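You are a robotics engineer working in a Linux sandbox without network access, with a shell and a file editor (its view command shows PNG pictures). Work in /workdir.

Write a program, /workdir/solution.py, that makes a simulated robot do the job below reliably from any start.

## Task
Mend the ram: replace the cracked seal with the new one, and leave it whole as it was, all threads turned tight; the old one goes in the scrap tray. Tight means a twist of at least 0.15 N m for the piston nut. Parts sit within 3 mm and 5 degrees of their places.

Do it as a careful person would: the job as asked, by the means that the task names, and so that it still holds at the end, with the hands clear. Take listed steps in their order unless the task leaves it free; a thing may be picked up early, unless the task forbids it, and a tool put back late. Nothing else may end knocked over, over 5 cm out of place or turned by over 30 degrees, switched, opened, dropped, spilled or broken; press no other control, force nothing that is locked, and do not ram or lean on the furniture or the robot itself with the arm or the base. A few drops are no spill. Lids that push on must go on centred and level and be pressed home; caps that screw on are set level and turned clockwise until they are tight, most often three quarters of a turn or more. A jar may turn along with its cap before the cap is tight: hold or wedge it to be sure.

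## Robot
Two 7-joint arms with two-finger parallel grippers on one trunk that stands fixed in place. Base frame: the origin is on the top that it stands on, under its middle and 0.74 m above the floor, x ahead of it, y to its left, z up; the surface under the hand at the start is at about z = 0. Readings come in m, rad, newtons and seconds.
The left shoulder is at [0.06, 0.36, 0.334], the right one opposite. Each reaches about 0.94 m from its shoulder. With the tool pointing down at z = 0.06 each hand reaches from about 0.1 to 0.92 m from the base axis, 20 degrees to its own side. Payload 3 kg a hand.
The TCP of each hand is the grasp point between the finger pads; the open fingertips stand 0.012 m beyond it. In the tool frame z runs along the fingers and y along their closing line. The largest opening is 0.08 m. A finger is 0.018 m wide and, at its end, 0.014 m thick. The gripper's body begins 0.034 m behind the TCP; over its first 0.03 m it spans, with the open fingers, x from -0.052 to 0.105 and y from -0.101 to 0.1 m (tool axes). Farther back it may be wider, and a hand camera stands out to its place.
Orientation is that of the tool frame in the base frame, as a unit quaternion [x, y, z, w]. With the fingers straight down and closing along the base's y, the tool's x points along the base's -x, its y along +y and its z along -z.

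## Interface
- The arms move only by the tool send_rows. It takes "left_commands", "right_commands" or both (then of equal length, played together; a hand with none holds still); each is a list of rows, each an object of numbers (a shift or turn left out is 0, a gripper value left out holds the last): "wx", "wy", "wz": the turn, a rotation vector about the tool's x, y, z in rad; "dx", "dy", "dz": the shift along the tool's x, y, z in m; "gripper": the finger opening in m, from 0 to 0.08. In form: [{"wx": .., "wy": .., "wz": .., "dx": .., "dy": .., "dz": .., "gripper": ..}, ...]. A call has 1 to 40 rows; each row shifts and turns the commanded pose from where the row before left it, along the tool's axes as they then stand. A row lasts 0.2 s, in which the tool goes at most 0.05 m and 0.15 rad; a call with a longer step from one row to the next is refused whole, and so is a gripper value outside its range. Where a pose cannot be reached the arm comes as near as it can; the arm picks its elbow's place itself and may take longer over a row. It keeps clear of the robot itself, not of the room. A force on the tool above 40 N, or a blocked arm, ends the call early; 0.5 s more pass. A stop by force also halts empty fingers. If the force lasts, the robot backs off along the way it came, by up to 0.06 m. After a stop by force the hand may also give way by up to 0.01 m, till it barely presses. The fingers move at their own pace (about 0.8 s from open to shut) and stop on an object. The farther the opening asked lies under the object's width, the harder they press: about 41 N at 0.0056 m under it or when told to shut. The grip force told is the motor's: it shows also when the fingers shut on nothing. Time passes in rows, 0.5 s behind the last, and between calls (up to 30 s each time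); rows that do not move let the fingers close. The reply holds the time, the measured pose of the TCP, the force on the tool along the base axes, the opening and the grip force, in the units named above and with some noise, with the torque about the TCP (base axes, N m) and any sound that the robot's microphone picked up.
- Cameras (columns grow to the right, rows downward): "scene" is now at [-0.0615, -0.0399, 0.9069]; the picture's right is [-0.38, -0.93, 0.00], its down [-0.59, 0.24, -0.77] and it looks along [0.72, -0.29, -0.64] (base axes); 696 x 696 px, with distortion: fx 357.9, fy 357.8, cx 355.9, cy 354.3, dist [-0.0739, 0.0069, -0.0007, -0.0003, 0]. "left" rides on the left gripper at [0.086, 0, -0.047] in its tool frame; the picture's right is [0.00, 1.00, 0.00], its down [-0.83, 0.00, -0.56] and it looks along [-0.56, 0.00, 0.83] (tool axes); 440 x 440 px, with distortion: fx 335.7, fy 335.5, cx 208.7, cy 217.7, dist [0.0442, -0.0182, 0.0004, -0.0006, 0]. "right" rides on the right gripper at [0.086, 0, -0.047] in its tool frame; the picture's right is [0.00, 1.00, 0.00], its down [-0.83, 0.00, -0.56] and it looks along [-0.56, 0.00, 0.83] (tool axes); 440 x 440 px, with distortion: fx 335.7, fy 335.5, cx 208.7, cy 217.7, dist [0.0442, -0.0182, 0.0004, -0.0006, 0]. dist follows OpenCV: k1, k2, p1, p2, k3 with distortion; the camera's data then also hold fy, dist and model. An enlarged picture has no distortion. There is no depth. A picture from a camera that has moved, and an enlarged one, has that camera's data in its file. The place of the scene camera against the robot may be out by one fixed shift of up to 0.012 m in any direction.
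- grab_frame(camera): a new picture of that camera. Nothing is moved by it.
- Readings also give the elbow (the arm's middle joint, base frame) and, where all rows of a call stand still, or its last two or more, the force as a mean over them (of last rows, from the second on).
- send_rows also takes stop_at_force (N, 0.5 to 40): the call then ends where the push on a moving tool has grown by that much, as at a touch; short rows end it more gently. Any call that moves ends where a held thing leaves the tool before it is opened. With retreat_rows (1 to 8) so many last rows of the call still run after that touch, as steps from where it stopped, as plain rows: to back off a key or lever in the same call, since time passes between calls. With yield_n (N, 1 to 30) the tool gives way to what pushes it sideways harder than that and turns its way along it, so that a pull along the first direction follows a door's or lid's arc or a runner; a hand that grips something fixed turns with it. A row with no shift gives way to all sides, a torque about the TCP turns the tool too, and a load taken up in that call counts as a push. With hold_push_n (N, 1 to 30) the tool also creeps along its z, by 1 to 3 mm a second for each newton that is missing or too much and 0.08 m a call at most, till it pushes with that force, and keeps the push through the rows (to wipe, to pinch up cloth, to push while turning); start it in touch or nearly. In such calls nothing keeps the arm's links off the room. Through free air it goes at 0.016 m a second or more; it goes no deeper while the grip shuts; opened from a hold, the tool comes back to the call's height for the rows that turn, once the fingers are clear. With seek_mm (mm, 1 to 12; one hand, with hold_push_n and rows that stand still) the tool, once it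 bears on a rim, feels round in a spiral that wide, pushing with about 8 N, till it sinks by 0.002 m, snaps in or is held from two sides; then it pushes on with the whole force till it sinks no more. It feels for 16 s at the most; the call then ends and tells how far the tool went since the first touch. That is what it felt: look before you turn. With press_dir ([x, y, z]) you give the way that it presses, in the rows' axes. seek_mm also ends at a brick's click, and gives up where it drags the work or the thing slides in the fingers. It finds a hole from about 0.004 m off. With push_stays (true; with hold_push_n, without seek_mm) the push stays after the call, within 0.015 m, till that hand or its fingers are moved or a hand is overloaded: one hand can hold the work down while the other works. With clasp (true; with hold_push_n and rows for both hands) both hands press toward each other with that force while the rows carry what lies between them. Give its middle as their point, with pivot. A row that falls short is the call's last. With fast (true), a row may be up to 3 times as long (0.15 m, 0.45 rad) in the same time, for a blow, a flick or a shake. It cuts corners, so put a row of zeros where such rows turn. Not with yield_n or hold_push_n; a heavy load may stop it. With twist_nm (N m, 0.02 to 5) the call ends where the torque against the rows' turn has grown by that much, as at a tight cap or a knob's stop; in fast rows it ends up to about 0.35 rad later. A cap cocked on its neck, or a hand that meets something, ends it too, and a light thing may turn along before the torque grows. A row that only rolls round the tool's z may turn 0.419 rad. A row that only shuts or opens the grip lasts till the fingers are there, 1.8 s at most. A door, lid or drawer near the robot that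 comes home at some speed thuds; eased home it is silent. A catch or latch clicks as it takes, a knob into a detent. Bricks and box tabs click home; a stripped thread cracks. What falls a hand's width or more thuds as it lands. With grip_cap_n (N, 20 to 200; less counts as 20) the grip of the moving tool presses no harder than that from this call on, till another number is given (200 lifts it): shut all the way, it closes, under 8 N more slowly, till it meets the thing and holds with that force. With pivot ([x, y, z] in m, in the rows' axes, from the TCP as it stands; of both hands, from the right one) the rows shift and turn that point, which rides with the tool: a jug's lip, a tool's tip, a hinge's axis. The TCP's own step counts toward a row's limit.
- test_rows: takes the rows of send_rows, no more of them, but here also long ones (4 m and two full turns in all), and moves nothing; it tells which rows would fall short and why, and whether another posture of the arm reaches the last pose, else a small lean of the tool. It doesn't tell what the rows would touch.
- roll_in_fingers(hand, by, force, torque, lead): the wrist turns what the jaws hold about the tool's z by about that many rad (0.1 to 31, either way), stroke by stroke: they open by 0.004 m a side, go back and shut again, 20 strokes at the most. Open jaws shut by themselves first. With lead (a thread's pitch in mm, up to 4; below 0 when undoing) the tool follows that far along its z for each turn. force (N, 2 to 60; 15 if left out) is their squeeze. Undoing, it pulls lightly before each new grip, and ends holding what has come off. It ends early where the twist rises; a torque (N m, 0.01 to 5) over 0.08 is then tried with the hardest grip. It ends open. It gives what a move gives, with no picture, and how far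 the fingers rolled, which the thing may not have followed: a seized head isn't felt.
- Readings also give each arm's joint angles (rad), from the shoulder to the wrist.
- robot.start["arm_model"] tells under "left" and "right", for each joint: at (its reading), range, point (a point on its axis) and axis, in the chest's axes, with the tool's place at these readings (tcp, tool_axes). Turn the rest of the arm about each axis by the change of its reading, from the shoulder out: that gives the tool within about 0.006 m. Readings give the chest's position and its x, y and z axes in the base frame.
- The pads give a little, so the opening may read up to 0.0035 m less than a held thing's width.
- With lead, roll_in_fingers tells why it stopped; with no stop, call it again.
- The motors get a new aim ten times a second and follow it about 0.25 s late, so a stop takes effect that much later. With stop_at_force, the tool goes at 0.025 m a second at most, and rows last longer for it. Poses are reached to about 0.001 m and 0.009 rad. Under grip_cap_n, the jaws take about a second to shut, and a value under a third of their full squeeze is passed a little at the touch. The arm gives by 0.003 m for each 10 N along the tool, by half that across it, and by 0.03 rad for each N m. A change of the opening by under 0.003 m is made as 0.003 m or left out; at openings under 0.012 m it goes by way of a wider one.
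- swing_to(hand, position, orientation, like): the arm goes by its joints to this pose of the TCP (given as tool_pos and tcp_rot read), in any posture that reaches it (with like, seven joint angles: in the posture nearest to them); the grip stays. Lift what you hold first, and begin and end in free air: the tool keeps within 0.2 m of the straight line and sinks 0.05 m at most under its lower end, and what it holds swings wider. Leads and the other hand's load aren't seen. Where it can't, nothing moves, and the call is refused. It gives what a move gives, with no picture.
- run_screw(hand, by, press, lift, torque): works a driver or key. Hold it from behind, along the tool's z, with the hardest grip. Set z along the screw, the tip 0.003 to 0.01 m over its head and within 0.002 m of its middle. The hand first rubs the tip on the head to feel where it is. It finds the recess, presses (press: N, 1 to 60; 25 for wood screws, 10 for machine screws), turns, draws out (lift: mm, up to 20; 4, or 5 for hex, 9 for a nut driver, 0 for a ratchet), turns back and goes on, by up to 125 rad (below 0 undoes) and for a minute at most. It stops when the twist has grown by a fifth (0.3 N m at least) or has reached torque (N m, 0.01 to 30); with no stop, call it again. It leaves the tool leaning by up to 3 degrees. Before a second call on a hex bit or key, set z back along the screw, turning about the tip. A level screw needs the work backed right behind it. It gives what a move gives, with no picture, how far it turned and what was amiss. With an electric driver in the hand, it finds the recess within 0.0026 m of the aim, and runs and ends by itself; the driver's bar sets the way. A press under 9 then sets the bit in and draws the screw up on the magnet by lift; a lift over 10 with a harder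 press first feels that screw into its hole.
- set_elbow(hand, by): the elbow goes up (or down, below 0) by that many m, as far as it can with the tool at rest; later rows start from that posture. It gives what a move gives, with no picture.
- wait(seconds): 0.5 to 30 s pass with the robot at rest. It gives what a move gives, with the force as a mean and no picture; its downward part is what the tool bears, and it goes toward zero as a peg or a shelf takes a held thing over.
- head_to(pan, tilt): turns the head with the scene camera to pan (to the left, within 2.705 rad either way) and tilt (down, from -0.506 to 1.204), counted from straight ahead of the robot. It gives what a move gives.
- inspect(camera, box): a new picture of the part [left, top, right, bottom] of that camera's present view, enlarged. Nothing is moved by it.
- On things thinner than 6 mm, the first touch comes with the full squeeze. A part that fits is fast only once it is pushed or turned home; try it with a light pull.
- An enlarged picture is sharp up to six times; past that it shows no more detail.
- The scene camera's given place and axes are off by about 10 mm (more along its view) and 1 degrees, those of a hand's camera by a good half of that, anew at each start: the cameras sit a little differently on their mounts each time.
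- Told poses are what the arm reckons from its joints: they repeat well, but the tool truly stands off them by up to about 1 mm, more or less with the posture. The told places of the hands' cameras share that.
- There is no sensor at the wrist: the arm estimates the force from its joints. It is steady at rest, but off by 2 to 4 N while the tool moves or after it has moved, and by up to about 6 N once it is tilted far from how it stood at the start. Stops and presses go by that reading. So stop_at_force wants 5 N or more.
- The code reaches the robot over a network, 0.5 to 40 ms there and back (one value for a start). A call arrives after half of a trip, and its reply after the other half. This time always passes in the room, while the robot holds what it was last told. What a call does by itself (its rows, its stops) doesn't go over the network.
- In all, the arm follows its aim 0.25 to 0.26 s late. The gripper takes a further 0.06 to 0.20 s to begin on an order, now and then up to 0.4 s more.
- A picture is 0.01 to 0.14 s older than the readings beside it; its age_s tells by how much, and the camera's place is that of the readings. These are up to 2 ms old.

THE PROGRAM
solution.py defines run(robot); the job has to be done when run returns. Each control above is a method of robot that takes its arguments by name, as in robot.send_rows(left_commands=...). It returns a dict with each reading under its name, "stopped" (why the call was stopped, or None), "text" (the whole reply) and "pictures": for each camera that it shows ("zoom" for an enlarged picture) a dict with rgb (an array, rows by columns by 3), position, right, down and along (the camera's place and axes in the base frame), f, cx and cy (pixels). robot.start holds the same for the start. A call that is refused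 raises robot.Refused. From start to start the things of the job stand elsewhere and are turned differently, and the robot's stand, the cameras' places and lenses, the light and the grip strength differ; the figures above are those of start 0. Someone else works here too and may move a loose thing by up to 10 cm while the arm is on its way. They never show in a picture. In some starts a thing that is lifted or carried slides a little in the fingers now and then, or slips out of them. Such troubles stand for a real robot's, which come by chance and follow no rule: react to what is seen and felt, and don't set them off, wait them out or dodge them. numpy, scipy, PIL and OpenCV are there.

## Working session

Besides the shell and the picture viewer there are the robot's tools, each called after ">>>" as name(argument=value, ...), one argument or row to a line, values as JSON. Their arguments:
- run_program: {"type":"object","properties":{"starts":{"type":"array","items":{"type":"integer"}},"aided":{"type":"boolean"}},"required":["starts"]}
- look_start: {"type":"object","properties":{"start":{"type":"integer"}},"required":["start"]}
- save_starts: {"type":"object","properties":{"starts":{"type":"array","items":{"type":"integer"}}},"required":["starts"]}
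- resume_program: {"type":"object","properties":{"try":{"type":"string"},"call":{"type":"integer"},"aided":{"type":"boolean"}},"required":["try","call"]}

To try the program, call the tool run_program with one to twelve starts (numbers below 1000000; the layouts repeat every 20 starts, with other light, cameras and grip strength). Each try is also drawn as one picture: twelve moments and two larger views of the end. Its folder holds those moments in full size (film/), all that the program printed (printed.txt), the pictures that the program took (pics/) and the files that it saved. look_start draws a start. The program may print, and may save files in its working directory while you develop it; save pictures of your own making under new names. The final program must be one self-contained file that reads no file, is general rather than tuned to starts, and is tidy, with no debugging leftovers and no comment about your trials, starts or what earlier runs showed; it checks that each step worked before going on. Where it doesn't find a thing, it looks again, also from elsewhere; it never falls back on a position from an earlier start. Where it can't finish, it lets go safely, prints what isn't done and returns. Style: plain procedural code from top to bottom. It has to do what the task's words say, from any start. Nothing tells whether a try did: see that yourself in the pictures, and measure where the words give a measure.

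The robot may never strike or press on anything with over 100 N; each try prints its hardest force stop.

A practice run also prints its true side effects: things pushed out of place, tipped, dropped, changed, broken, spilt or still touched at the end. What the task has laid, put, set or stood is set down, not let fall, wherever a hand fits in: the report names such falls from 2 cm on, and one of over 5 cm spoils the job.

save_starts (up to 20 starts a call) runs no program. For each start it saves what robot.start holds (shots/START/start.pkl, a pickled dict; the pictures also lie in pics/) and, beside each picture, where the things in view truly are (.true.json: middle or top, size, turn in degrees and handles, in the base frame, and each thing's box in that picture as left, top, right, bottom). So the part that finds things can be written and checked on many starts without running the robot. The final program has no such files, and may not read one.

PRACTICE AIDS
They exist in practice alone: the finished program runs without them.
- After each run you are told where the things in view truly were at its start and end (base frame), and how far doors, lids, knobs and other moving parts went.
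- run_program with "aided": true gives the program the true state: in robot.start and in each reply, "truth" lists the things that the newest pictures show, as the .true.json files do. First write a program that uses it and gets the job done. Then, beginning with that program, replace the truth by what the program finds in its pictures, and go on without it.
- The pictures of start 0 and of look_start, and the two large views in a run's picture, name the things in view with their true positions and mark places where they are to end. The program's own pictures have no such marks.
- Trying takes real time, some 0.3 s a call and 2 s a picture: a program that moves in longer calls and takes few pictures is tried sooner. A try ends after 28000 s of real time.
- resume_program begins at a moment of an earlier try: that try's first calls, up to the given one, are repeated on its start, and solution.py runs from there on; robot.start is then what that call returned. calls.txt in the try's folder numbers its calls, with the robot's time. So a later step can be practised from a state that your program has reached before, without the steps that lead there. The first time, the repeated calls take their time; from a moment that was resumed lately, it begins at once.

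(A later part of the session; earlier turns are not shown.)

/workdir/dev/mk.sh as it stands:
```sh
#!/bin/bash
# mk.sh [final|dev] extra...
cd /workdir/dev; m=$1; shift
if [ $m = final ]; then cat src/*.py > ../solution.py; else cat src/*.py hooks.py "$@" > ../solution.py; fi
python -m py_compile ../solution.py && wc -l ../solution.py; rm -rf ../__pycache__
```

```bash
cd /workdir && cat dev/src/50_find.py
```

```text
# ---------------------------------------------------------------- finding the ram and what stands round it

def ram_outline():
    edges = [oblong(0.075, 0.055, 0.012, 10), rim(0.0049, ROD_TOP, 16)]
    edges += [rim(0.0083, 0.0144, 12, bolt) for bolt in BOLTS]
    edges += [oblong(0.04, 0.0116, 0.038, 5, (0, side)) for side in (-0.0144, 0.0144)]
    edges += [rim(PARTS[name]['outer'], PARTS[name]['seat'] + PARTS[name]['height'], 24)
              for name in ('thick washer', 'buffer ring', 'piston plate') if name in STATE['on rod']]
    return np.concatenate(edges)


def patch(xs, ys, z=0.0):
    return np.array([(x, y, z) for x in xs for y in ys])


def looks_of(name):
    """A thing's outline, its patches of colour (with the share that has to show), and the turn
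    after which it looks the same."""
    if name == 'ram':
        return ram_outline(), [('blue', patch((-0.052, -0.025, 0, 0.025, 0.052), (-0.042, 0.042), 0.012), 0.45)], np.pi
    if name == 'tray':
        walls = np.concatenate([oblong(0.066, 0.051, height, 5)[:, 0] for height in (0.002, 0.031)])
        return oblong(0.0695, 0.0545, 0.032, 12), [('red', walls, 0.45)], np.pi
    if name == 'block':
        outline = [oblong(0.04, 0.04, 0.01, 8), rim(0.015, 0.016, 16), oblong(0.0254, 0.005, 0.01, 6, (0, -0.034))]
        return np.concatenate(outline), [('steel', patch((-0.02, -0.01, 0, 0.01, 0.02), (-0.034,), 0.01), 0.15),
                                         ('wood', patch((-0.02, 0, 0.02), (-0.06, -0.015, 0.01, 0.03), 0.01), 0.55)], 2 * np.pi
    if name == 'leaflet':
        upright = np.zeros(3), turned((np.pi / 2 - SHEET_LEAN, 0, 0))
        outline = [oblong(0.21, SHEET_HEIGHT / 2, 0, 25, (0, SHEET_HEIGHT / 2)), oblong(0.047, 0.036, 0, 5, (0.141, 0.049))]
        across = np.linspace(-0.18, 0.18, 7)
        return placed(np.concatenate(outline), upright), [
            ('wood', patch(across, (-0.02,)), 0.45), ('steel', patch(across, (0.02, 0.1, 0.2, 0.27)) @ upright[1].T, 0.6),
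            ('dark', patch((0.108, 0.14, 0.172), (0.025, 0.073)) @ upright[1].T, 0.6)], 2 * np.pi
    return oblong(0.115, 0.03, 0.05, 8), [('orange', patch(np.linspace(-0.09, 0.09, 7), (0,), 0.06), 0.25)], np.pi


def sight(view, name, pose, reach, turn):
    """Finds a thing near a pose; tells how well it matches and its pose."""
    ram = name == 'ram'
    choices = [(grid_round(pose[0] + UP * rise, reach, 0.002), turned(UP * yaw) @ pose[1])
               for rise in ((-0.01, 0, 0.01) if ram else (0,)) for yaw in np.linspace(-turn, turn, 2 * int(turn / 0.04) + 1)]
    return match([view], looks_of(name), lambda pose: solids_of(name, pose) + stack_solids(pose) * ram, choices, 0.003,
                 (0.01, 0.01, 0.01 * ram, 0.02 * ram, 0.02 * ram, 0.1), bench_solids((name, 'mast') + ('stack',) * ram))


def bench_spots(view, step):
    spots = grid_round(np.array([0.3, 0, 0]), 0.95, step)
    return spots[in_frame(view, project(view, spots)) & (np.linalg.norm(spots, axis=1) < 1.25)]


def spot(view, name):
    """Finds a thing anywhere in reach in a picture from the head, or None."""
    outline, patches, period = looks_of(name)
    spots, choices = bench_spots(view, 0.008), []
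    for colour, _, _ in patches[:2]:
        spots = spots[colour_shares(view, colour, grid_round(UP * 0.02, 0.048, 0.012), spots) > 0.005]
    if name == 'block':
        spots = spots[np.linalg.norm(spots - FIXED['ram'][0], axis=1) < 0.5]
    spots = spots[in_sight(eye_of(view)[0], spots + UP * 0.02, bench_solids((name, 'stack', 'mast'))) | (name == 'tube')]
    for axes in turned(UP * np.arange(0, period, 0.07)[:, None]):
        choices.append((spots[(spots - FIXED['ram'][0]) @ axes[:, 1] > 0] if name == 'leaflet' else spots, axes))
    best = 0.55, None
    for pose in best_poses([view], outline, patches, choices, 0.008, 4, 0.03):
        if name == 'tube':
            return pose
        best = best_of([best, sight(view if name == 'leaflet' else close_up(pose[0] + UP * 0.04, 0.15, view), name, pose, 0.02, 0.12)])
        if best[0] > 0.82 and name != 'leaflet':
            break
    return best[1]


def calibrate(views, ram, known):
    """Finds how a camera sits on its mount from its views of the ram, which stands level on the bench.

    known is how far the given pose of the ram may be off. Tells the ram's pose, or None.
    """
    camera, middle = views[0]['camera'], UP * 0.1
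    ram = ram[0] * (1, 1, 0), turned(UP * bearing(ram[1][:, 0]))
    sightings = [(view, *sight(view, 'ram', ram, 0.04, 0.05)) for view in views]
    spread = np.array([0.005, 0.005, 0.008, 0.008, 0.008, 0.008, known, known, 0.0004, 5 * known])
    effects, misses = [np.diag(1 / spread)], [np.r_[-MOUNT[camera], np.zeros(4)] / spread]
    for view, quality, pose in sightings:
        if quality > 0.65:
            eye, axes = eye_of(view)
            seen = pose[0] + pose[1] @ middle
            effect = np.zeros((6, 10))
            effect[:3, :3] = effect[3:, 3:6] = axes
            effect[:3, 3:6], effect[:3, 6:9], effect[5, 9] = np.cross(axes.T, seen - eye).T, -LEVEL, -1
            noise = np.array([0.0005, 0.0005, 0.0004, 0.002, 0.002, 0.001])
            effects.append(effect / noise[:, None])
            misses.append(np.r_[ram[0] + middle - seen, turn_of(ram[1] @ pose[1].T)] / noise)
    if len(effects) - 1 < min(3, len(views)):
        return None
    change = np.linalg.lstsq(np.vstack(effects), np.concatenate(misses), rcond=None)[0]
    MOUNT[camera] = MOUNT[camera] + change[:6]
    return ram[0] + change[6:9] * (1, 1, 0), turned(UP * change[9]) @ ram[1]


# ---------------------------------------------------------------- finding the parts

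def part_looks(name):
    part = PARTS[name]
    top, outer, bore = part['height'] / 2, part['outer'], part['bore']
    if name == NUT:
        return np.concatenate([hexagon(top, 5), rim(bore, top, 16), rim(outer, 0.0015 - top, 24)]), [('steel', rim(0.008, top, 12)[:, 0], 0.3)]
    edges = [rim(radius, height, count) for radius, count in ((outer, 40), (bore, 24)) for height in (top - 0.0005, 0.0005 - top)]
    return np.concatenate(edges), [(part['colour'], rim((outer + bore) / 2, top, 16)[:, 0], 0.3)]


def match_part(views, name, choices, slack, spread, solids, frame=LEVEL):
    if name == NUT:
        choices = [(places, axes @ turned(UP * yaw)) for places, axes in choices for yaw in circle_of(36)[:6]]
    return match(views, part_looks(name), lambda pose: part_solids(name, pose), choices, slack, (*spread, 0.2 * (name == NUT)), solids, frame)


def depth_of(name, axes):
    """How far a part reaches below its middle."""
    return PARTS[name]['outer'] * np.sin(tilt_of(axes)) + PARTS[name]['height'] / 2 * abs(axes[2, 2])


def leanings(tilts, count):
    return [facing(heading(azimuth) * np.sin(tilt) + UP * np.cos(tilt)) for tilt in np.radians(tilts) for azimuth in circle_of(count)]


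def find_flat(views, name, middle, reach):
    """Finds a part that lies level at a known height."""
    choices = [(grid_round(middle, reach, 0.001), LEVEL)]
    return match_part(views, name, choices, 0.0015, (0.003, 0.003, 0.0003, 0, 0), bench_solids((name, 'mast')))


def find_lying(views, name, middle, reach):
    """Finds a part round a place: flat on the bench or on something low, or leaning."""
    step = max(0.0015, 1.2 / pixels_per_metre(views[0], middle), reach / 70)
    half = PARTS[name]['height'] / 2
    spots = grid_round(middle * (1, 1, 0), reach, step)
    spots = spots[colour_shares(views[0], PARTS[name]['colour'], grid_round(UP * 2 * half, PARTS[name]['outer'], 0.005), spots) > 0.05]
    choices = [(spots + UP * (floor + half), LEVEL) for floor in (0, 0.005, 0.011)]
    choices += [(spots + UP * depth_of(name, axes), axes) for axes in leanings((12, 23, 35, 60, 90), 12)]
    quality, pose = match_part(views, name, choices, 1.5 * step, (0.005, 0.005, 0.004, 0.2, 0.2), bench_solids((name, 'mast')))
    if pose is not None and tilt_of(pose[1]) < 0.2 and pose[0][2] < half + 0.004:
        flat = find_flat(views, name, pose[0] * (1, 1, 0) + UP * half, 0.003)
        if flat[0] > quality - 0.08:
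            return flat
    return quality, pose


def find_held(view, name, expected):
    """Finds a part between the fingers; it can only have slid along them or turned about their closing line."""
    frame = pose_of(view['camera'])[1]
    places = expected[0] + grid_round(np.zeros(3), 0.009, 0.001)[:, (0, 2, 1)] @ frame.T
    results = []
    for angles, spread, doubt in (((0,), 0.01, 0.0), (np.arange(-4, 5) * 0.12, 0.06, 0.08)):
        choices = [(places, turned(frame[:, 1] * angle) @ expected[1]) for angle in angles]
        quality, pose = match([view], part_looks(name), lambda pose: part_solids(name, pose), choices, 0.001,
                              (0.002, 0.001, 0.002, 0.005, spread, 0), (), frame)
        results.append((quality - doubt, pose))
    return best_of(results)


def find_nut(view, ram):
    """The nut's pose on its thread, or None."""
    seat = seated(NUT, ram)[0]
    places = np.concatenate([grid_round(seat + UP * rise, 0.002, 0.001) for rise in np.arange(0, 0.017, 0.002)])
    quality, pose = match_part([view], NUT, [(places, LEVEL)], 0.0015, (0.001, 0.001, 0.002, 0.03, 0.03),
                               [round_solid(ram, 0.03, ROD_TOP, 0.006, 0)])
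    return pose if quality > 0.8 else None


def find_rod(view, screens=()):
    """The ram's pose as one near view from a hand has it."""
    ram = ARMS[view['camera']]['ram']
    pose, found, _ = fit([view], ram_outline(), lambda pose: solids_of('ram', pose) + stack_solids(pose), ram,
                         (0.0015, 0.0015, 0, 0, 0, 0.005), 0.003, screens)
    return pose if found > 0.5 and np.linalg.norm(pose[0] - ram[0]) < 0.004 else ram


def viewpoints(hand, place, distances, leans, outline=None):
    """Poses from which the hand's camera looks at a place, as (cost, pose, joints), easiest first."""
    azimuths = circle_of(24)
    axes = np.concatenate([pointing(azimuths, lean) for lean in np.radians(leans) for _ in distances])
    away = np.tile(np.repeat(distances, len(azimuths)), len(leans))[:, None]
    eyes = place - away * (axes @ (-0.6, 0, 0.8))
    places, solids = eyes - axes @ (0.086, 0, -0.047), bench_solids()
    joints, cost = postures(hand, places, axes, 0.08, solids)
    if outline is not None:
        for k in np.flatnonzero(np.isfinite(cost)):
            cost[k] += 8 * (1 - in_sight(eyes[k], outline, solids).mean())
    return [(cost[k], (places[k], axes[k]), joints[k]) for k in np.argsort(cost) if np.isfinite(cost[k])]


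def look_round(hand, choices, count, unlike):
    """Pictures from some of the viewpoints; unlike(pose, pose) tells how much a second one adds."""
    rest(OTHER[hand])
    views, taken, choices = [], [], list(choices)
    for _ in range(count + 4):
        if len(views) == count or not choices:
            break
        worth = [min([unlike(pose, other) for other in taken], default=0.0) - cost
                 - 0.1 * np.abs(joints - joints_of(hand)).max() for cost, pose, joints in choices]
        _, pose, joints = choices.pop(int(np.argmax(worth)))
        if travel(hand, pose, joints):
            call('wait', seconds=0.5)
            views.append(picture(hand))
            taken.append(pose)
    return views


# ---------------------------------------------------------------- looking over the bench

def overview(pan=-0.3):
    for hand in OTHER:
        rest(hand)
    call('head_to', pan=pan, tilt=1.05)
    return picture('scene')


def find_ram():
    for pan in (-0.3, 0.2, -0.8):
        view = overview(pan)
        learn_wood(view, np.array([0.35, -0.1, 0]))
        ram = spot(view, 'ram')
        ram = ram and calibrate([close_up(ram[0], 0.3, view)], ram, 0.03)
        if ram:
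            return ram
    raise Unfinished('the ram is not to be seen')


def map_bench():
    """Finds what stands round the ram, and where the bench is bare."""
    for pan in (-0.3, 0.2, -0.8):
        view = overview(pan)
        if pan == -0.3:
            spots = bench_spots(view, 0.03)
            STATE['bare'] = spots[colour_shares(view, 'wood', grid_round(np.zeros(3), 0.06, 0.01), spots) > 0.9]
        for name in ('leaflet', 'tray', 'block', 'tube'):
            pose = spot(view, name) if pan == -0.3 or name not in FIXED else None
            if pose is not None:
                FIXED[name] = pose
        if all(name in FIXED for name in ('leaflet', 'tray')):
            return


def calibrate_hand(hand):
    ram = FIXED['ram']
    choices = viewpoints(hand, ram[0] + UP * 0.08, (0.25,), (48, 10))
    views = []
    for count in (4, 3):
        views += look_round(hand, choices[len(views):], count, lambda one, other: 1.5 * np.linalg.norm(turn_of(one[1].T @ other[1])))
        if views:
            learn_wood(views[0], ram[0])
            ARMS[hand]['ram'] = calibrate(views, ram, 0.03)
        if ARMS[hand]['ram']:
            return
    raise Unfinished(f"the {hand} hand's camera does not find the ram")


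def survey():
    FIXED['ram'] = find_ram()
    map_bench()
    for hand in OTHER:
        calibrate_hand(hand)
        FIXED['ram'] = ARMS[hand]['ram']
    calibrate([close_up(FIXED['ram'][0], 0.3, overview())], FIXED['ram'], 0.0003)
    map_bench()
    search(NEW_SEAL, FIXED['ram'][0])


def views_of(place, distances, count):
    """Pictures of a place from different sides, by the hand that gets there best."""
    outline = place + 0.025 * heading(circle_of(12)) + UP * 0.005
    choices = {hand: viewpoints(hand, place, distances, (48, 30, 10), outline) for hand in OTHER}
    for hand in sorted(OTHER, key=lambda hand: choices[hand][0][0] if choices[hand] else np.inf):
        views = look_round(hand, choices[hand], count, lambda one, other: 4 * min(0.7, np.linalg.norm((one[1] - other[1]) @ (-0.6, 0, 0.8))))
        if len(views) == count:
            break
    return views


def look_closely(name, place):
    """Tells whether a part lies at about a place, and notes how."""
    views = views_of(place, (0.18, 0.26), 2)
    quality, pose = find_lying(views, name, place, 0.05) if views else (0.0, None)
    if quality > 0.72:
        LYING[name] = pose
    return quality > 0.72


def nearest_first(spots, place):
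    return spots[np.argsort(np.linalg.norm(spots - place, axis=1))]


def search(name, near):
    """Looks for a part all over the bench, from a place outward: with the head, then with the hands."""
    LYING.pop(name, None)
    view, near, sightings = overview(), near * (1, 1, 0), []
    for tile in nearest_first(grid_round(near, 0.8, 0.26), near):
        if np.linalg.norm(STATE['bare'] - tile, axis=1).min() < 0.15:
            sightings.append(find_lying([close_up(tile, 0.22, view)], name, tile, 0.2))
            if sightings[-1][0] > 0.88:
                break
    for quality, pose in sorted(sightings, key=lambda sighting: -sighting[0])[:3]:
        if quality > 0.55 and look_closely(name, pose[0]):
            return
    for tile in nearest_first(grid_round(near, 0.4, 0.2), near):
        views = views_of(tile, (0.35,), 1)
        quality, pose = find_lying(views, name, tile, 0.2) if views else (0.0, None)
        if quality > 0.6 and look_closely(name, pose[0]):
            return
    raise Unfinished(f'the {name} is not to be found')
```

```bash
cd /workdir && cat dev/src/60_handle.py
```

```text
# ---------------------------------------------------------------- gripping, and setting down

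def width_of(name):
    return NUT_FLATS if name == NUT else 2 * PARTS[name]['outer']


def gape_for(name):
    return width_of(name) + 0.014


def fingertips(axes, lean, height):
    """Places of the TCP that put leaning fingers on the z axis, with their lowest edge at a height."""
    aside = 0.009 * min(1.0, lean / LEAN)
    return UP * (height + (0.009 - abs(aside)) * abs(np.sin(lean))) - axes @ (-aside, 0, 0.012)


def grips(name, pose, leans, higher=0.0, count=24):
    """Tool poses that take a part across its rim, as places and axes."""
    azimuths = circle_of(6) + np.pi / 6 if name == NUT else circle_of(count)
    height = PARTS[name]['bite'] + higher - PARTS[name]['height'] / 2
    places = np.concatenate([fingertips(pointing(azimuths, lean), lean, height) for lean in leans])
    return pose[0] + places @ pose[1].T, pose[1] @ np.concatenate([pointing(azimuths, lean) for lean in leans])


def approaches(hand, places, axes, away, opening, solids, extra=0.0):
    """Those tool poses that a hand can come to in a straight line from some way off, easiest first."""
    away = np.broadcast_to(away, places.shape)
    there, cost = postures(hand, places, axes, opening, solids)
    free = np.flatnonzero(np.isfinite(cost))
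    if not len(free):
        return []
    before, more = postures(hand, places[free] + away[free], axes[free], opening, solids, there[free])
    cost = (cost + extra)[free] + 0.5 * more + 0.15 * np.abs(before - joints_of(hand)).max(1)
    return [dict(hand=hand, cost=cost[k], pose=(places[free[k]], axes[free[k]]), away=away[free[k]], there=there[free[k]], before=before[k])
            for k in np.argsort(cost) if np.isfinite(cost[k])]


def easiest_first(ways):
    return sorted(ways, key=lambda way: way['cost'])


def stand_off(way):
    """Takes the hand to where an approach begins."""
    start = shifted(way['pose'], way['away'])
    return travel(way['hand'], start, way['before']) and within_reach(way['hand'], [pose_of(way['hand']), *line(start, way['pose'], 0.02)])


def first_reached(ways, opening=None):
    """Takes a hand to the start of the first approach that works out, and tells which; None if there is none."""
    for way in ways[:8]:
        hand, loaded = way['hand'], ARMS[way['hand']]['holds']
        rest(OTHER[hand])
        if opening and abs(opening_of(hand) - opening) > 0.002:
            open_to(hand, opening)
        reached = stand_off(way)
        if loaded and not still_holds(hand):
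            return None
        if reached:
            return way
    return None


def hold(hand, name, pose):
    """Notes where a part sits in the hand."""
    place, axes = pose_of(hand)
    ARMS[hand]['holds'] = name, ((pose[0] - place) @ axes * (1, 0, 1), axes.T @ pose[1])


def held_pose(hand):
    (place, axes), (offset, turn) = pose_of(hand), ARMS[hand]['holds'][1]
    return place + axes @ offset, axes @ turn


def carrying(hand, places, axes):
    """Tool poses that bring the held part to some poses."""
    offset, turn = ARMS[hand]['holds'][1]
    return places - axes @ turn.T @ offset, axes @ turn.T


def laying(hand, floors, turns):
    """Tool poses that lay the held part on each of some places in each of some turns about the vertical:
    level, or tipped so far that the hand stays off the bench."""
    name, (_, axes) = ARMS[hand]['holds']
    lean = np.arctan2(axes[0, 2], -axes[2, 2])
    tip = turned((np.clip(lean, -0.2, LEAN + 0.04) - lean) * axes[1])
    return carrying(hand, np.repeat(floors, len(turns), 0) + UP * depth_of(name, tip), np.tile(turns @ tip, (len(floors), 1, 1)))


def close_on(hand, name, pose, grip):
    """Goes in to a grip and shuts the fingers; tells whether they have the part."""
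    if move(hand, grip, 0.01, stop_at_force=12) or np.linalg.norm(pose_of(hand)[0] - grip[0]) < 0.002:
        settle(hand, grip)
        send(hand, [{'gripper': 0.0}])
        if -0.004 < opening_of(hand) - width_of(name) < 0.0015:
            hold(hand, name, pose)
            return True
        open_to(hand, gape_for(name))
    return False


def bear_down(hand, way, force):
    """Lowers the hand by a way, and so far past that it bears there with about a force; tells how much it falls short."""
    goal = pose_of(hand)[0][2] - way
    for _ in range(3):
        before = pose_of(hand)[0][2]
        free = lift(hand, goal - before - GIVE * force, 0.002, stop_at_force=force + 5)
        if free or pose_of(hand)[0][2] < goal + 0.001 or before - pose_of(hand)[0][2] < 0.0007:
            break
    return pose_of(hand)[0][2] - goal


def set_down(way, floor=0.0):
    """From the start of an approach, sets the held part down and backs off; tells whether it lies there."""
    hand = way['hand']
    name = ARMS[hand]['holds'][0]
    move(hand, shifted(way['pose'], UP * 0.014), 0.015, stop_at_force=12)
    if not still_holds(hand):
        return False
    bear_down(hand, pose_of(hand)[0][2] - way['pose'][0][2], 5)
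    if not still_holds(hand):
        return False
    place = held_pose(hand)[0] * (1, 1, 0) + UP * (floor + PARTS[name]['height'] / 2)
    open_to(hand, width_of(name) + 0.008)
    move(hand, shifted(way['pose'], way['away']), 0.02)
    quality, pose = find_flat([picture(hand)], name, place, 0.012)
    if quality > 0.7:
        LYING[name] = pose
    return quality > 0.7


def pick_ways(name, pose, hands, leans, higher=0.0, count=24):
    places, axes = grips(name, pose, leans, higher, count)
    return easiest_first(way for hand in hands
                         for way in approaches(hand, places, axes, 0.05 * UP, gape_for(name), bench_solids((name,))))


def parking_ways(hand, then):
    """Ways to set the held part on the bare bench; then names a hand and a lean that are to take it from there."""
    name, ram, solids = ARMS[hand]['holds'][0], FIXED['ram'][0], bench_solids()
    spots = STATE['bare'][room_for(STATE['bare'][:, None] + UP * 0.005, 0.03, solids) >= ROOMY]
    for place in (ram, LYING.get(NEW_SEAL, FIXED['ram'])[0]):
        spots = spots[np.linalg.norm(spots - place, axis=1) > 0.15]
    spots = nearest_first(spots, ram)
    ways = []
    for first in range(0, min(len(spots), 480), 40):
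        batch, turns = spots[first:first + 40], turned(UP * circle_of(12)[:, None])
        extra = 8 * np.linalg.norm(batch - ram, axis=1)
        if then:
            places, axes = grips(name, (UP * PARTS[name]['height'] / 2, LEVEL), then[1:], count=12)
            cost = postures(then[0], (batch[:, None] + places).reshape(-1, 3), np.tile(axes, (len(batch), 1, 1)), gape_for(name), solids)[1]
            extra += np.minimum(cost.reshape(len(batch), -1).min(1), 8)
        ways = easiest_first(ways + approaches(hand, *laying(hand, batch, turns), UP * 0.05, gape_for(name), solids, np.repeat(extra, len(turns))))
        if len(ways) > 8 and ways[0]['cost'] < 8 * np.linalg.norm(batch[-1] - ram) + 3:
            break
    return ways


def park(hand, then=None):
    """Sets the held part down on the bench; tells whether it lies where it was meant to."""
    name = ARMS[hand]['holds'][0]
    way = first_reached(parking_ways(hand, then))
    if way is None and ARMS[hand]['holds']:
        raise Unfinished(f'there is no place to set the {name} down')
    return way is not None and set_down(way)


def lies_flat(name):
    return tilt_of(LYING[name][1]) < 0.03


def pick(name, ways):
    """Picks a part up from the bench after a last look; tells the hand that holds it, or None."""
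    way = first_reached(ways, gape_for(name))
    if way is None:
        return None
    hand, known, view = way['hand'], LYING[name], picture(way['hand'])
    if lies_flat(name):
        quality, pose = find_flat([view], name, known[0], 0.012)
    else:
        quality, pose = match_part([view], name, [(grid_round(known[0], 0.005, 0.001), known[1])], 0.0015,
                                   (0.002, 0.002, 0.0007, 0.02, 0.02), bench_solids((name, 'mast')))
    if quality < 0.7:
        search(name, known[0])
        return None
    LYING[name] = pose
    spin = wrapped(bearing(pose[1][:, 0]) - bearing(known[1][:, 0]), np.pi / 3) * (name == NUT)
    if np.linalg.norm(pose[0] - known[0]) > 0.004 or abs(spin) > 0.2:
        return None
    twist = turned(UP * spin)
    grip = pose[0] + twist @ (way['pose'][0] - known[0]), twist @ way['pose'][1]
    move(hand, shifted(grip, way['away'] / 2), 0.02)
    if close_on(hand, name, (pose[0], twist @ known[1]), grip):
        del LYING[name]
    move(hand, shifted(grip, way['away']), 0.015)
    if still_holds(hand):
        return hand
    recover(name, pose[0])
    return None


def shift(name, then=None):
    """Moves a part from where it lies awkwardly to a free place."""
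    ways = pick_ways(name, LYING[name], OTHER, np.radians(np.arange(-24, 61, 12)), 0.001, 48)
    if not ways:
        raise Unfinished(f'the {name} lies where no hand can grip it')
    hand = pick(name, ways)
    if hand and not park(hand, then):
        recover(name, pose_of(hand)[0])


def fetch(name, hand, lean):
    """Picks a part up so that it sits level in a hand that leans so; tells whether it did,
    which it does not where the part has dropped onto the rod."""
    for attempt in range(10):
        if name not in LYING:
            return False
        ways = pick_ways(name, LYING[name], [hand], [lean]) if lies_flat(name) and attempt % 4 < 3 else []
        if not ways:
            shift(name, (hand, lean))
        elif pick(name, ways):
            return True
    raise Unfinished(f'the {name} could not be picked up')
```

```bash
cd /workdir && cat dev/src/70_job.py; cat dev/hooks.py; cat dev/lg.sh dev/ed.py
```

```text
# ---------------------------------------------------------------- stripping the piston

def lean_for(name):
    return 0.0 if name == NUT else LEAN


def clearing(name):
    """How far a part has to rise from its seat to be well clear of the rod."""
    return UP * (ROD_TOP + 0.012 - PARTS[name]['seat'])


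def rod_ways(name, hand, leans=None):
    places, axes = grips(name, seated(name, ARMS[hand]['ram']), leans or [lean_for(name)])
    return approaches(hand, places, axes, clearing(name), gape_for(name), bench_solids(('stack',)))


def choose_hands():
    """Gives the nut and the rings each to the hand that gets at them more easily."""
    for names in ([NUT], [NEW_SEAL, *RINGS]):
        costs = {hand: sum(([way['cost'] for way in rod_ways(name, hand)] + [20.0] * 3)[2] for name in names[:2]) for hand in OTHER}
        STATE['hand'].update(dict.fromkeys(names, min(costs, key=costs.get)))


def over_rod(name):
    """Takes the open hand over a part on the rod; tells the approach, a view from there and the ram's pose in that."""
    hand = STATE['hand'][name]
    middle = (ARMS[hand]['low'][6] + ARMS[hand]['high'][6]) / 2
    ways = sorted(rod_ways(name, hand), key=lambda way: way['cost'] + abs(way['there'][6] - middle) * (name == NUT))
    way = first_reached(ways, gape_for(name))
    if way is None:
        raise Unfinished(f'no way to the {name} is free')
    return way, *aim_at_rod(way)


def aim_at_rod(way):
    """From the start of an approach, looks at the ram and corrects the approach; tells the view and the ram's pose."""
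    hand = way['hand']
    view = picture(hand)
    ram = find_rod(view)
    way['pose'] = shifted(way['pose'], ram[0] - ARMS[hand]['ram'][0])
    move(hand, shifted(way['pose'], way['away']))
    return view, ram


def press_on(hand, name, force):
    """Presses two fingertips on a ring on the rod; tells how far above its seat it is (below zero where it is not there)."""
    axes = pose_of(hand)[1]
    place = ARMS[hand]['ram'][0] + fingertips(axes, LEAN, PARTS[name]['seat'] + PARTS[name]['height'])
    if pose_of(hand)[0][2] < place[2] + 0.005:
        move(hand, (place + UP * 0.005, axes), 0.01)
    open_to(hand, width_of(name) - 0.01)
    settle(hand, (place * (1, 1, 0) + UP * pose_of(hand)[0][2], axes), 0.0005)
    above = bear_down(hand, pose_of(hand)[0][2] - place[2], force)
    move(hand, (place + clearing(name), axes), 0.015)
    return above


def recover(name, near):
    """Finds a part that has got away near a place, on the rod or on the bench."""
    LYING.pop(name, None)
    for hand in OTHER:
        open_to(hand, 0.08)
    if np.linalg.norm((near - FIXED['ram'][0])[:2]) < 0.1:
        way, view, ram = over_rod(name)
        if find_nut(view, ram) is not None if name == NUT else press_on(way['hand'], name, 10) > -0.0018:
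            STATE['on rod'].append(name)
            return
    search(name, near)


def draw_off(name):
    """Lifts a loose ring off the rod."""
    way, _, ram = over_rod(name)
    hand, top = way['hand'], shifted(way['pose'], way['away'])
    if close_on(hand, name, seated(name, ram), way['pose']):
        move(hand, top, 0.01, stop_at_force=15)
        if pose_of(hand)[0][2] < top[0][2] - 0.005:
            if still_holds(hand):
                move(hand, way['pose'], 0.01, stop_at_force=10)
            open_to(hand, gape_for(name))
    move(hand, top, 0.02)
    return hand


def grip_nut():
    """Shuts the fingers on two flats of the nut on the rod; tells the approach, and how far above its seat they have it."""
    way, view, ram = over_rod(NUT)
    seat, nut = seated(NUT, ram), find_nut(view, ram)
    nut = nut or seat
    rise = min(nut[0][2] - seat[0][2], THREAD_TURNS * PITCH) * (nut[0][2] > seat[0][2] + 0.003)
    grip = way['pose'][0] + UP * rise, turned(UP * wrapped(bearing(nut[1][:, 0]) - bearing(ram[1][:, 0]), np.pi / 3)) @ way['pose'][1]
    move(way['hand'], (way['pose'][0] + way['away'], grip[1]))
    for more in (0.0, 0.003, 0.006):
        if close_on(way['hand'], NUT, shifted(seat, UP * (rise + more)), shifted(grip, UP * more)):
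            break
    return way, rise + more


def leave_nut(way):
    """Takes the hand up from the thread and rolls its wrist back."""
    hand = way['hand']
    lift(hand, (way['pose'][0] + way['away'] - pose_of(hand)[0])[2], 0.005, stop_at_force=15)
    unwind(hand, way['before'])


def unscrew(name):
    """Turns the nut off its thread and lifts it."""
    way, _ = grip_nut()
    hand = way['hand']
    for _ in range(6 * still_holds(hand)):
        call('roll_in_fingers', hand=hand, by=-25.0, force=30, torque=1.0, lead=-1000 * PITCH)
        if opening_of(hand) < NUT_FLATS + 0.004 and STATE['readings'][hand + '_grasp_force'] > 8:
            send(hand, [{'gripper': 0.0}])
            break
    else:
        open_to(hand, gape_for(name))
    leave_nut(way)
    return hand


def holding_ways(hand):
    """Ways to hold the piston body down by its flange, coming in from the side."""
    ways = []
    for lean, height in ((np.radians(70), 0.05), (np.radians(76), 0.053)):
        axes = pointing(circle_of(24), lean)
        ways += approaches(hand, ARMS[hand]['ram'][0] + fingertips(axes, lean, height), axes,
                           UP * 0.015 - 0.07 * heading(circle_of(24)), 0.07, bench_solids(('stack',)))
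    return ways


def pulling_pairs():
    """Pairs of a way to hold the body and a way to grip the old seal that leave each other room."""
    pairs = []
    for holder in OTHER:
        pulls = rod_ways(OLD_SEAL, OTHER[holder], [LEAN, np.radians(58)])
        for holding in holding_ways(holder) if pulls else []:
            facing_it = [pull for pull in pulls if pull['pose'][1][:, 1] @ holding['pose'][1][:, 1] < -0.8]
            for pull in facing_it:
                place, axes = pull['pose']
                body = hand_boxes(holding['pose']) + finger_boxes(holding['pose'], 0.05)
                hands = hand_room(place + np.linspace(0, 1, 6)[:, None] * pull['away'], np.tile(axes, (6, 1, 1)), gape_for(OLD_SEAL), body)
                arms = min(arm_room(pull['hand'], np.array([pull['there'], pull['before']]), (), holding[key]).min() for key in ('there', 'before'))
                cost = holding['cost'] + pull['cost'] + 3 * tightness(3 * hands.min() - 0.009) + tightness(arms)
                pairs += [dict(cost=cost, holding=holding, pull=pull)] * bool(np.isfinite(cost))
    return easiest_first(pairs)


def pull_off(name):
    """Draws the tight seal off the piston body while the other hand holds that down."""
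    for pair in pulling_pairs()[:6]:
        holding, way = pair['holding'], pair['pull']
        holder, hand = holding['hand'], way['hand']
        open_to(hand, gape_for(name))
        if first_reached([holding], 0.07) and stand_off(way):
            break
    else:
        raise Unfinished('the hands cannot both get at the piston')
    _, ram = aim_at_rod(way)
    if move(holder, holding['pose'], 0.01, stop_at_force=12):
        settle(holder, holding['pose'])
        send(holder, [{'gripper': 0.0}])
        if abs(opening_of(holder) - 0.048) < 0.004 and close_on(hand, name, seated(name, ram), way['pose']):
            lift(hand, HUB_TOP + 0.008 - PARTS[name]['seat'], 0.003)
            if still_holds(hand) and held_pose(hand)[0][2] < HUB_TOP:
                open_to(hand, gape_for(name))
    move(hand, shifted(way['pose'], way['away']), 0.015)
    open_to(holder, 0.07)
    move(holder, shifted(holding['pose'], holding['away']), 0.02)
    rest(holder)
    return hand


def strip(name):
    """Takes the topmost part off the rod and lays it on the bench."""
    for _ in range(6):
        hand = (unscrew if name == NUT else pull_off if name == OLD_SEAL else draw_off)(name)
        STATE['on rod'].remove(name)
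        if not (still_holds(hand) and park(hand, tray_grip() if name == OLD_SEAL else None)):
            recover(name, pose_of(hand)[0])
        for _ in range(3):
            if name in LYING and np.linalg.norm(LYING[name][0] - FIXED['ram'][0]) < 0.13:
                shift(name)
        if name in LYING:
            return
    raise Unfinished(f'the {name} does not come off')


# ---------------------------------------------------------------- the scrap tray

def tray_places():
    """Places for the old seal in the tray, and what it costs to let go a little above the floor."""
    tray = FIXED['tray']
    places = np.concatenate([patch((-0.025, 0, 0.025), (-0.012, 0, 0.012), rise) for rise in (0, 0.008)])
    return tray[0] + places @ tray[1].T + UP * TRAY_FLOOR, 250 * places[:, 2]


def tray_grip():
    """The hand and the lean with which the old seal is best set into the tray."""
    if 'tray' not in FIXED:
        raise Unfinished('the scrap tray is not to be seen')
    costs, (spots, extra) = {}, tray_places()
    for hand, lean in itertools.product(OTHER, np.radians((0, 16, 32))):
        places, axes = grips(OLD_SEAL, (UP * PARTS[OLD_SEAL]['height'] / 2, FIXED['tray'][1]), [lean])
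        cost = postures(hand, (spots[:, None] + places).reshape(-1, 3), np.tile(axes, (len(spots), 1, 1)),
                        width_of(OLD_SEAL) + 0.008, bench_solids((OLD_SEAL,)))[1]
        costs[hand, lean] = np.minimum(np.sort(cost + np.repeat(extra, len(places)))[:4], 20).sum()
    return min(costs, key=costs.get)


def in_tray():
    return OLD_SEAL in LYING and (np.abs((LYING[OLD_SEAL][0] - FIXED['tray'][0]) @ FIXED['tray'][1]) < (0.05, 0.035, 0.02)).all()


def over_tray(hand):
    """Brings the held seal over the tray, as a last look finds that; tells the way down, or None."""
    for _ in range(4):
        (spots, extra), turns = tray_places(), FIXED['tray'][1] @ turned(UP * circle_of(24)[:, None])
        way = first_reached(approaches(hand, *laying(hand, spots, turns), UP * 0.09, width_of(OLD_SEAL) + 0.008, bench_solids(), np.repeat(extra, len(turns))))
        if way is None:
            return None
        view, known = picture(hand), FIXED['tray']
        view['screens'] += part_solids(OLD_SEAL, held_pose(hand))
        quality, tray = sight(view, 'tray', known, 0.03, 0.15)
        if quality < 0.6:
            map_bench()
            continue
        FIXED['tray'] = tray
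        if np.linalg.norm(tray[0] - known[0]) + 0.05 * np.linalg.norm(turn_of(tray[1].T @ known[1])) < 0.004:
            return way
    return None


def scrap_old_seal():
    for _ in range(5):
        hand, lean = tray_grip()
        if not fetch(OLD_SEAL, hand, lean):
            strip(OLD_SEAL)
            continue
        way = over_tray(hand)
        if not (set_down(way, TRAY_FLOOR) if way else still_holds(hand) and park(hand)):
            recover(OLD_SEAL, pose_of(hand)[0])
        if in_tray():
            return
    raise Unfinished('the cracked seal is not in the scrap tray')


# ---------------------------------------------------------------- building it up again

def line_up(hand, name):
    """Brings the held part level and right over the rod, by sight; tells whether it is."""
    for _ in range(4):
        view = picture(hand)
        quality, pose = find_held(view, name, held_pose(hand))
        if quality < 0.6 or tilt_of(pose[1]) > 0.2:
            return False
        place, axes = pose_of(hand)
        ARMS[hand]['holds'] = name, ((pose[0] - place) @ axes, axes.T @ pose[1])
        rod = find_rod(view, part_solids(name, pose))[0]
        goal = carrying(hand, rod + UP * (ROD_TOP + 0.008 + PARTS[name]['height'] / 2), facing(pose[1][:, 2]).T @ pose[1])
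        settle(hand, goal, 0.0002)
        if not still_holds(hand):
            return False
        if np.linalg.norm((goal[0] - place)[:2]) < 0.0015:
            return True
    return False


def thread_on(hand, name, height, force):
    """Lowers the held part over the rod till its middle is at a height; tells whether it got there."""
    place, axes = pose_of(hand)
    if PARTS[name]['bore'] > HUB_RADIUS:
        lift(hand, HUB_TOP + 0.005 + PARTS[name]['height'] / 2 - held_pose(hand)[0][2], 0.01, stop_at_force=12)
        settle(hand, (place * (1, 1, 0) + UP * pose_of(hand)[0][2], axes), 0.0002)
    for _ in range(3):
        if still_holds(hand) and bear_down(hand, held_pose(hand)[0][2] - height, force) < 0.002:
            return still_holds(hand)
        if still_holds(hand):
            send(hand, [{}] * 3, hold_push_n=max(force, 8), seek_mm=3, press_dir=(-UP @ pose_of(hand)[1]).tolist())
    return False


def tighten(hand):
    """Turns the gripped nut on till its flats lever the jaws apart, which takes twice the twist that is asked for."""
    narrowest = opening_of(hand)
    for _ in range(16):
        send(hand, [{'wz': 0.03}] * 3)
        narrowest = min(narrowest, opening_of(hand))
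        if opening_of(hand) > narrowest + 0.001:
            return True
    return False


def screw_tight(way):
    """Runs the nut down from the start of its thread; tells whether it is tight on the washer."""
    hand = way['hand']
    for strokes in (3, 1, 1, 1):
        for _ in range(strokes):
            if call('roll_in_fingers', hand=hand, by=14.0, force=20, torque=0.25, lead=1000 * PITCH)['stopped']:
                break
        open_to(hand, gape_for(NUT))
        leave_nut(way)
        way, rise = grip_nut()
        if not still_holds(hand):
            break
        if not rise and tighten(hand):
            break
    else:
        rise = 1.0
    tight = still_holds(hand) and not rise
    open_to(hand, gape_for(NUT))
    leave_nut(way)
    return tight


def put_on(name):
    """Brings the held part to its seat and lets go; tells whether it sits there."""
    hand, ram = STATE['hand'][name], ARMS[STATE['hand'][name]]['ram']
    seat = seated(name, ram)[0] + UP * THREAD_TURNS * PITCH * (name == NUT)
    turns = ram[1] @ turned(UP * circle_of(6 if name == NUT else 24)[:, None])
    away = clearing(name) + seated(name, ram)[0] - seat
    way = first_reached(approaches(hand, *carrying(hand, seat, turns), away, gape_for(name), bench_solids(('stack',))))
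    if way is None or not line_up(hand, name):
        return False
    top, force = pose_of(hand), 30 if name == NEW_SEAL else 5
    if not thread_on(hand, name, seat[2], force):
        if not still_holds(hand):
            open_to(hand, gape_for(name))
        lift(hand, top[0][2] + 0.01 - pose_of(hand)[0][2], 0.01)
        return False
    if name == NUT:
        return screw_tight(way)
    open_to(hand, gape_for(name))
    return abs(press_on(hand, name, max(force, 10))) < 0.0018


def mount(name):
    """Takes a part from the bench to its seat."""
    hand = STATE['hand'][name]
    for _ in range(6):
        if fetch(name, hand, lean_for(name)):
            if put_on(name):
                STATE['on rod'].append(name)
                return
            if not (still_holds(hand) and park(hand)):
                recover(name, pose_of(hand)[0])
        if name in STATE['on rod']:
            strip(name)
    raise Unfinished(f'the {name} does not go onto its seat')


def let_go():
    for hand in OTHER:
        try:
            if still_holds(hand):
                park(hand)
            open_to(hand, 0.08)
            rest(hand)
        except (Unfinished, STATE['robot'].Refused):
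            print(f'The {hand} hand stays where it is.')


def run(robot):
    STATE.update({'robot': robot, 'readings': robot.start, 'on rod': [NUT, *RINGS, OLD_SEAL], 'hand': {}})
    MOUNT.update({camera: np.zeros(6) for camera in ('scene', *OTHER)})
    for hand in OTHER:
        load_arm(hand, robot.start)
    try:
        survey()
        choose_hands()
        for name in [NUT, *RINGS, OLD_SEAL]:
            strip(name)
        scrap_old_seal()
        for name in [NEW_SEAL, *RINGS[::-1], NUT]:
            mount(name)
        print('The ram is whole again, with the new seal; the cracked one lies in the scrap tray.')
    except (Unfinished, robot.Refused) as reason:
        print(f'Not done: {reason}.')
    let_go()


# ======== development hooks
import pickle, builtins, time, traceback
np.set_printoptions(precision=4, suppress=True, linewidth=200)
DEV = dict(n=0, truth={}, t0=time.time())
def log(*a):
    with open('log.txt', 'a') as f: builtins.print(f"[{STATE.get('readings',{}).get('time',0):6.1f}]", *a, file=f)
def note(*a): log(*a)
_call = call
class TimeUp(Exception): pass
def call(control, **arguments):
    if time.time() - DEV['t0'] > DEV.get('limit', 3600): raise TimeUp()
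    try: r = _call(control, **arguments)
    except STATE['robot'].Refused as e:
        log('REFUSED', control, str(e)[:200]); raise
    DEV['calls'] = DEV.get('calls', 0) + 1
    for t in r.get('truth', []):
        if t['name'] in ('guide ring', 'backing ring') and 0.065 < t['centre'][2] < 0.083 and 'ram' in FIXED and np.linalg.norm(np.array(t['centre'][:2]) - FIXED['ram'][0][:2]) < 0.02: continue
        DEV['truth'][t['name']] = t
    DEV['last truth'] = r.get('truth', [])
    extra = ' | '.join(l for l in r['text'].split('\n') if l.startswith(('stopped', 'heard', 'fingers', 'strokes')) or 'short' in l)
    if control == 'roll_in_fingers':
        h = arguments['hand']; extra += f" p{pose_of(h)[0]} q7 {joints_of(h)[6]:.2f} op{opening_of(h)} " + true_of(NUT)
    if extra: log(f"   #{DEV['calls']} {control}: {extra[:330]}")
    return r
_view_of = view_of
def view_of(camera, shot):
    import sys
    DEV['n'] += 1; v = _view_of(camera, shot); f = sys._getframe(2); tag = f.f_code.co_name
    if tag in ('look_round', 'close_up'): tag = f.f_back.f_code.co_name
    tag = tag.strip('<>')
    v['n'] = DEV['n']
    pickle.dump(dict(pic=shot, cam=camera, r={k: x for k, x in STATE['readings'].items() if k != 'pictures'}, truth=DEV.get('last truth', []),
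                     FIXED=FIXED, LYING=LYING, MOUNT=MOUNT, WOOD=WOOD, ARMS=ARMS, STATE={k: x for k, x in STATE.items() if k not in ('robot', 'readings', 'free')}),
                open(f"s{DEV['n']:03d}_{tag}.pkl", 'wb'))
    return v
def brief(x):
    if isinstance(x, (bool, np.bool_, str, int, type(None))): return str(x)
    if isinstance(x, (float, np.floating)): return f'{x:.4f}'
    if isinstance(x, np.ndarray): return str(x) if x.shape == (3,) else (f'tilt{np.degrees(tilt_of(x)):.0f}' if x.shape == (3, 3) else '')
    if isinstance(x, dict): return (f"<{x['hand']} c{x['cost']:.1f} az{np.degrees(bearing(x['pose'][1][:,0])):.0f} l{np.degrees(np.arccos(np.clip(-x['pose'][1][2,2],-1,1))):.0f} {x['pose'][0]}>" if 'away' in x else f"#{x['n']}" if 'n' in x else '')
    if isinstance(x, (list, tuple)): return '(' + ' '.join(brief(y) for y in x[:2]) + (f' ..{len(x)})' if len(x) > 2 else ')')
    return ''
def true_of(name):
    t = DEV['truth'].get(name)
    return f"TRUE {t['centre']} y{t['yaw']} t{t.get('tilt')}" if t and 'centre' in t else ''
DEV['depth'] = 0
def traced(name, enter=False):
    f = globals()[name]
    def g(*a, **k):
        if enter: log(' ' * DEV['depth'] + name, *[brief(x) for x in a], f"@{DEV.get('calls', 0)}")
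        t = time.time(); DEV['depth'] += 1
        try: r = f(*a, **k)
        finally: DEV['depth'] -= 1
        part = [x for x in a if isinstance(x, str) and x in PARTS]; hand = [x for x in a if isinstance(x, str) and x in OTHER]
        if hand and not part and ARMS[hand[0]]['holds']: part = [ARMS[hand[0]]['holds'][0]]
        rd = STATE['readings']
        log(' ' * DEV['depth'] + name, *([] if enter else [brief(x) for x in a[:3]]), '->', brief(r), true_of(part[0]) if part else '',
            f"p{pose_of(hand[0])[0]} op{opening_of(hand[0])} F{rd[hand[0] + '_contact_force']}" if hand else '', f'{time.time()-t:.0f}s' if time.time() - t > 3 else '')
        return r
    globals()[name] = g
for _n in ('swing', 'find_flat', 'find_lying', 'find_held', 'find_nut', 'close_on', 'bear_down', 'press_on', 'tighten', 'grip_nut', 'first_reached', 'set_down', 'spot', 'calibrate', 'tray_grip', 'thread_on', 'line_up', 'screw_tight', 'look_closely'): traced(_n)
for _n in ('survey', 'strip', 'mount', 'scrap_old_seal', 'search', 'recover', 'shift', 'pick', 'park', 'put_on', 'pull_off', 'over_tray'): traced(_n, True)
_travel = travel
def travel(hand, goal, joints):
    r = _travel(hand, goal, joints)
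    if not r: log(' ' * DEV['depth'] + 'TRAVEL FAILED', hand, goal[0], joints, 'at', pose_of(hand)[0], joints_of(hand))
    return r
_run = run
def run(robot):
    try: _run(robot)
    except Exception:
        log(traceback.format_exc()); builtins.print(traceback.format_exc()[-600:])
    log('END', f'{time.time()-DEV["t0"]:.0f}s real', DEV.get('calls'), 'calls', DEV['n'], 'pictures', f'{time.process_time():.0f}s cpu', __import__('resource').getrusage(0).ru_maxrss // 1024, 'MB')
#!/bin/bash
# lg.sh run from-regex [lines] [width]
awk -v p="$2" 'f||$0~p{f=1;print}' /workdir/runs/$1/log.txt | grep -v 'swing .*0.1153\|swing .*0.1154' | sed -e 's/; the commanded pose now.*//; s/the force on the tool changed by as much as was asked/force/; s/  */ /g' | head -${3:-60} | cut -c1-${4:-200}
def sub(f,a,b,n=1):
    f='/workdir/dev/src/'+f if '/' not in f else f
    import glob
    f=glob.glob(f+'*')[0]
    s=open(f).read(); assert s.count(a)>=1,(f,a)
    assert n==0 or s.count(a)==1,('ambiguous',f,a)
    open(f,'w').write(s.replace(a,b))
```

```bash
cd /workdir && dev/mk.sh dev
```

```text
1830 ../solution.py
```

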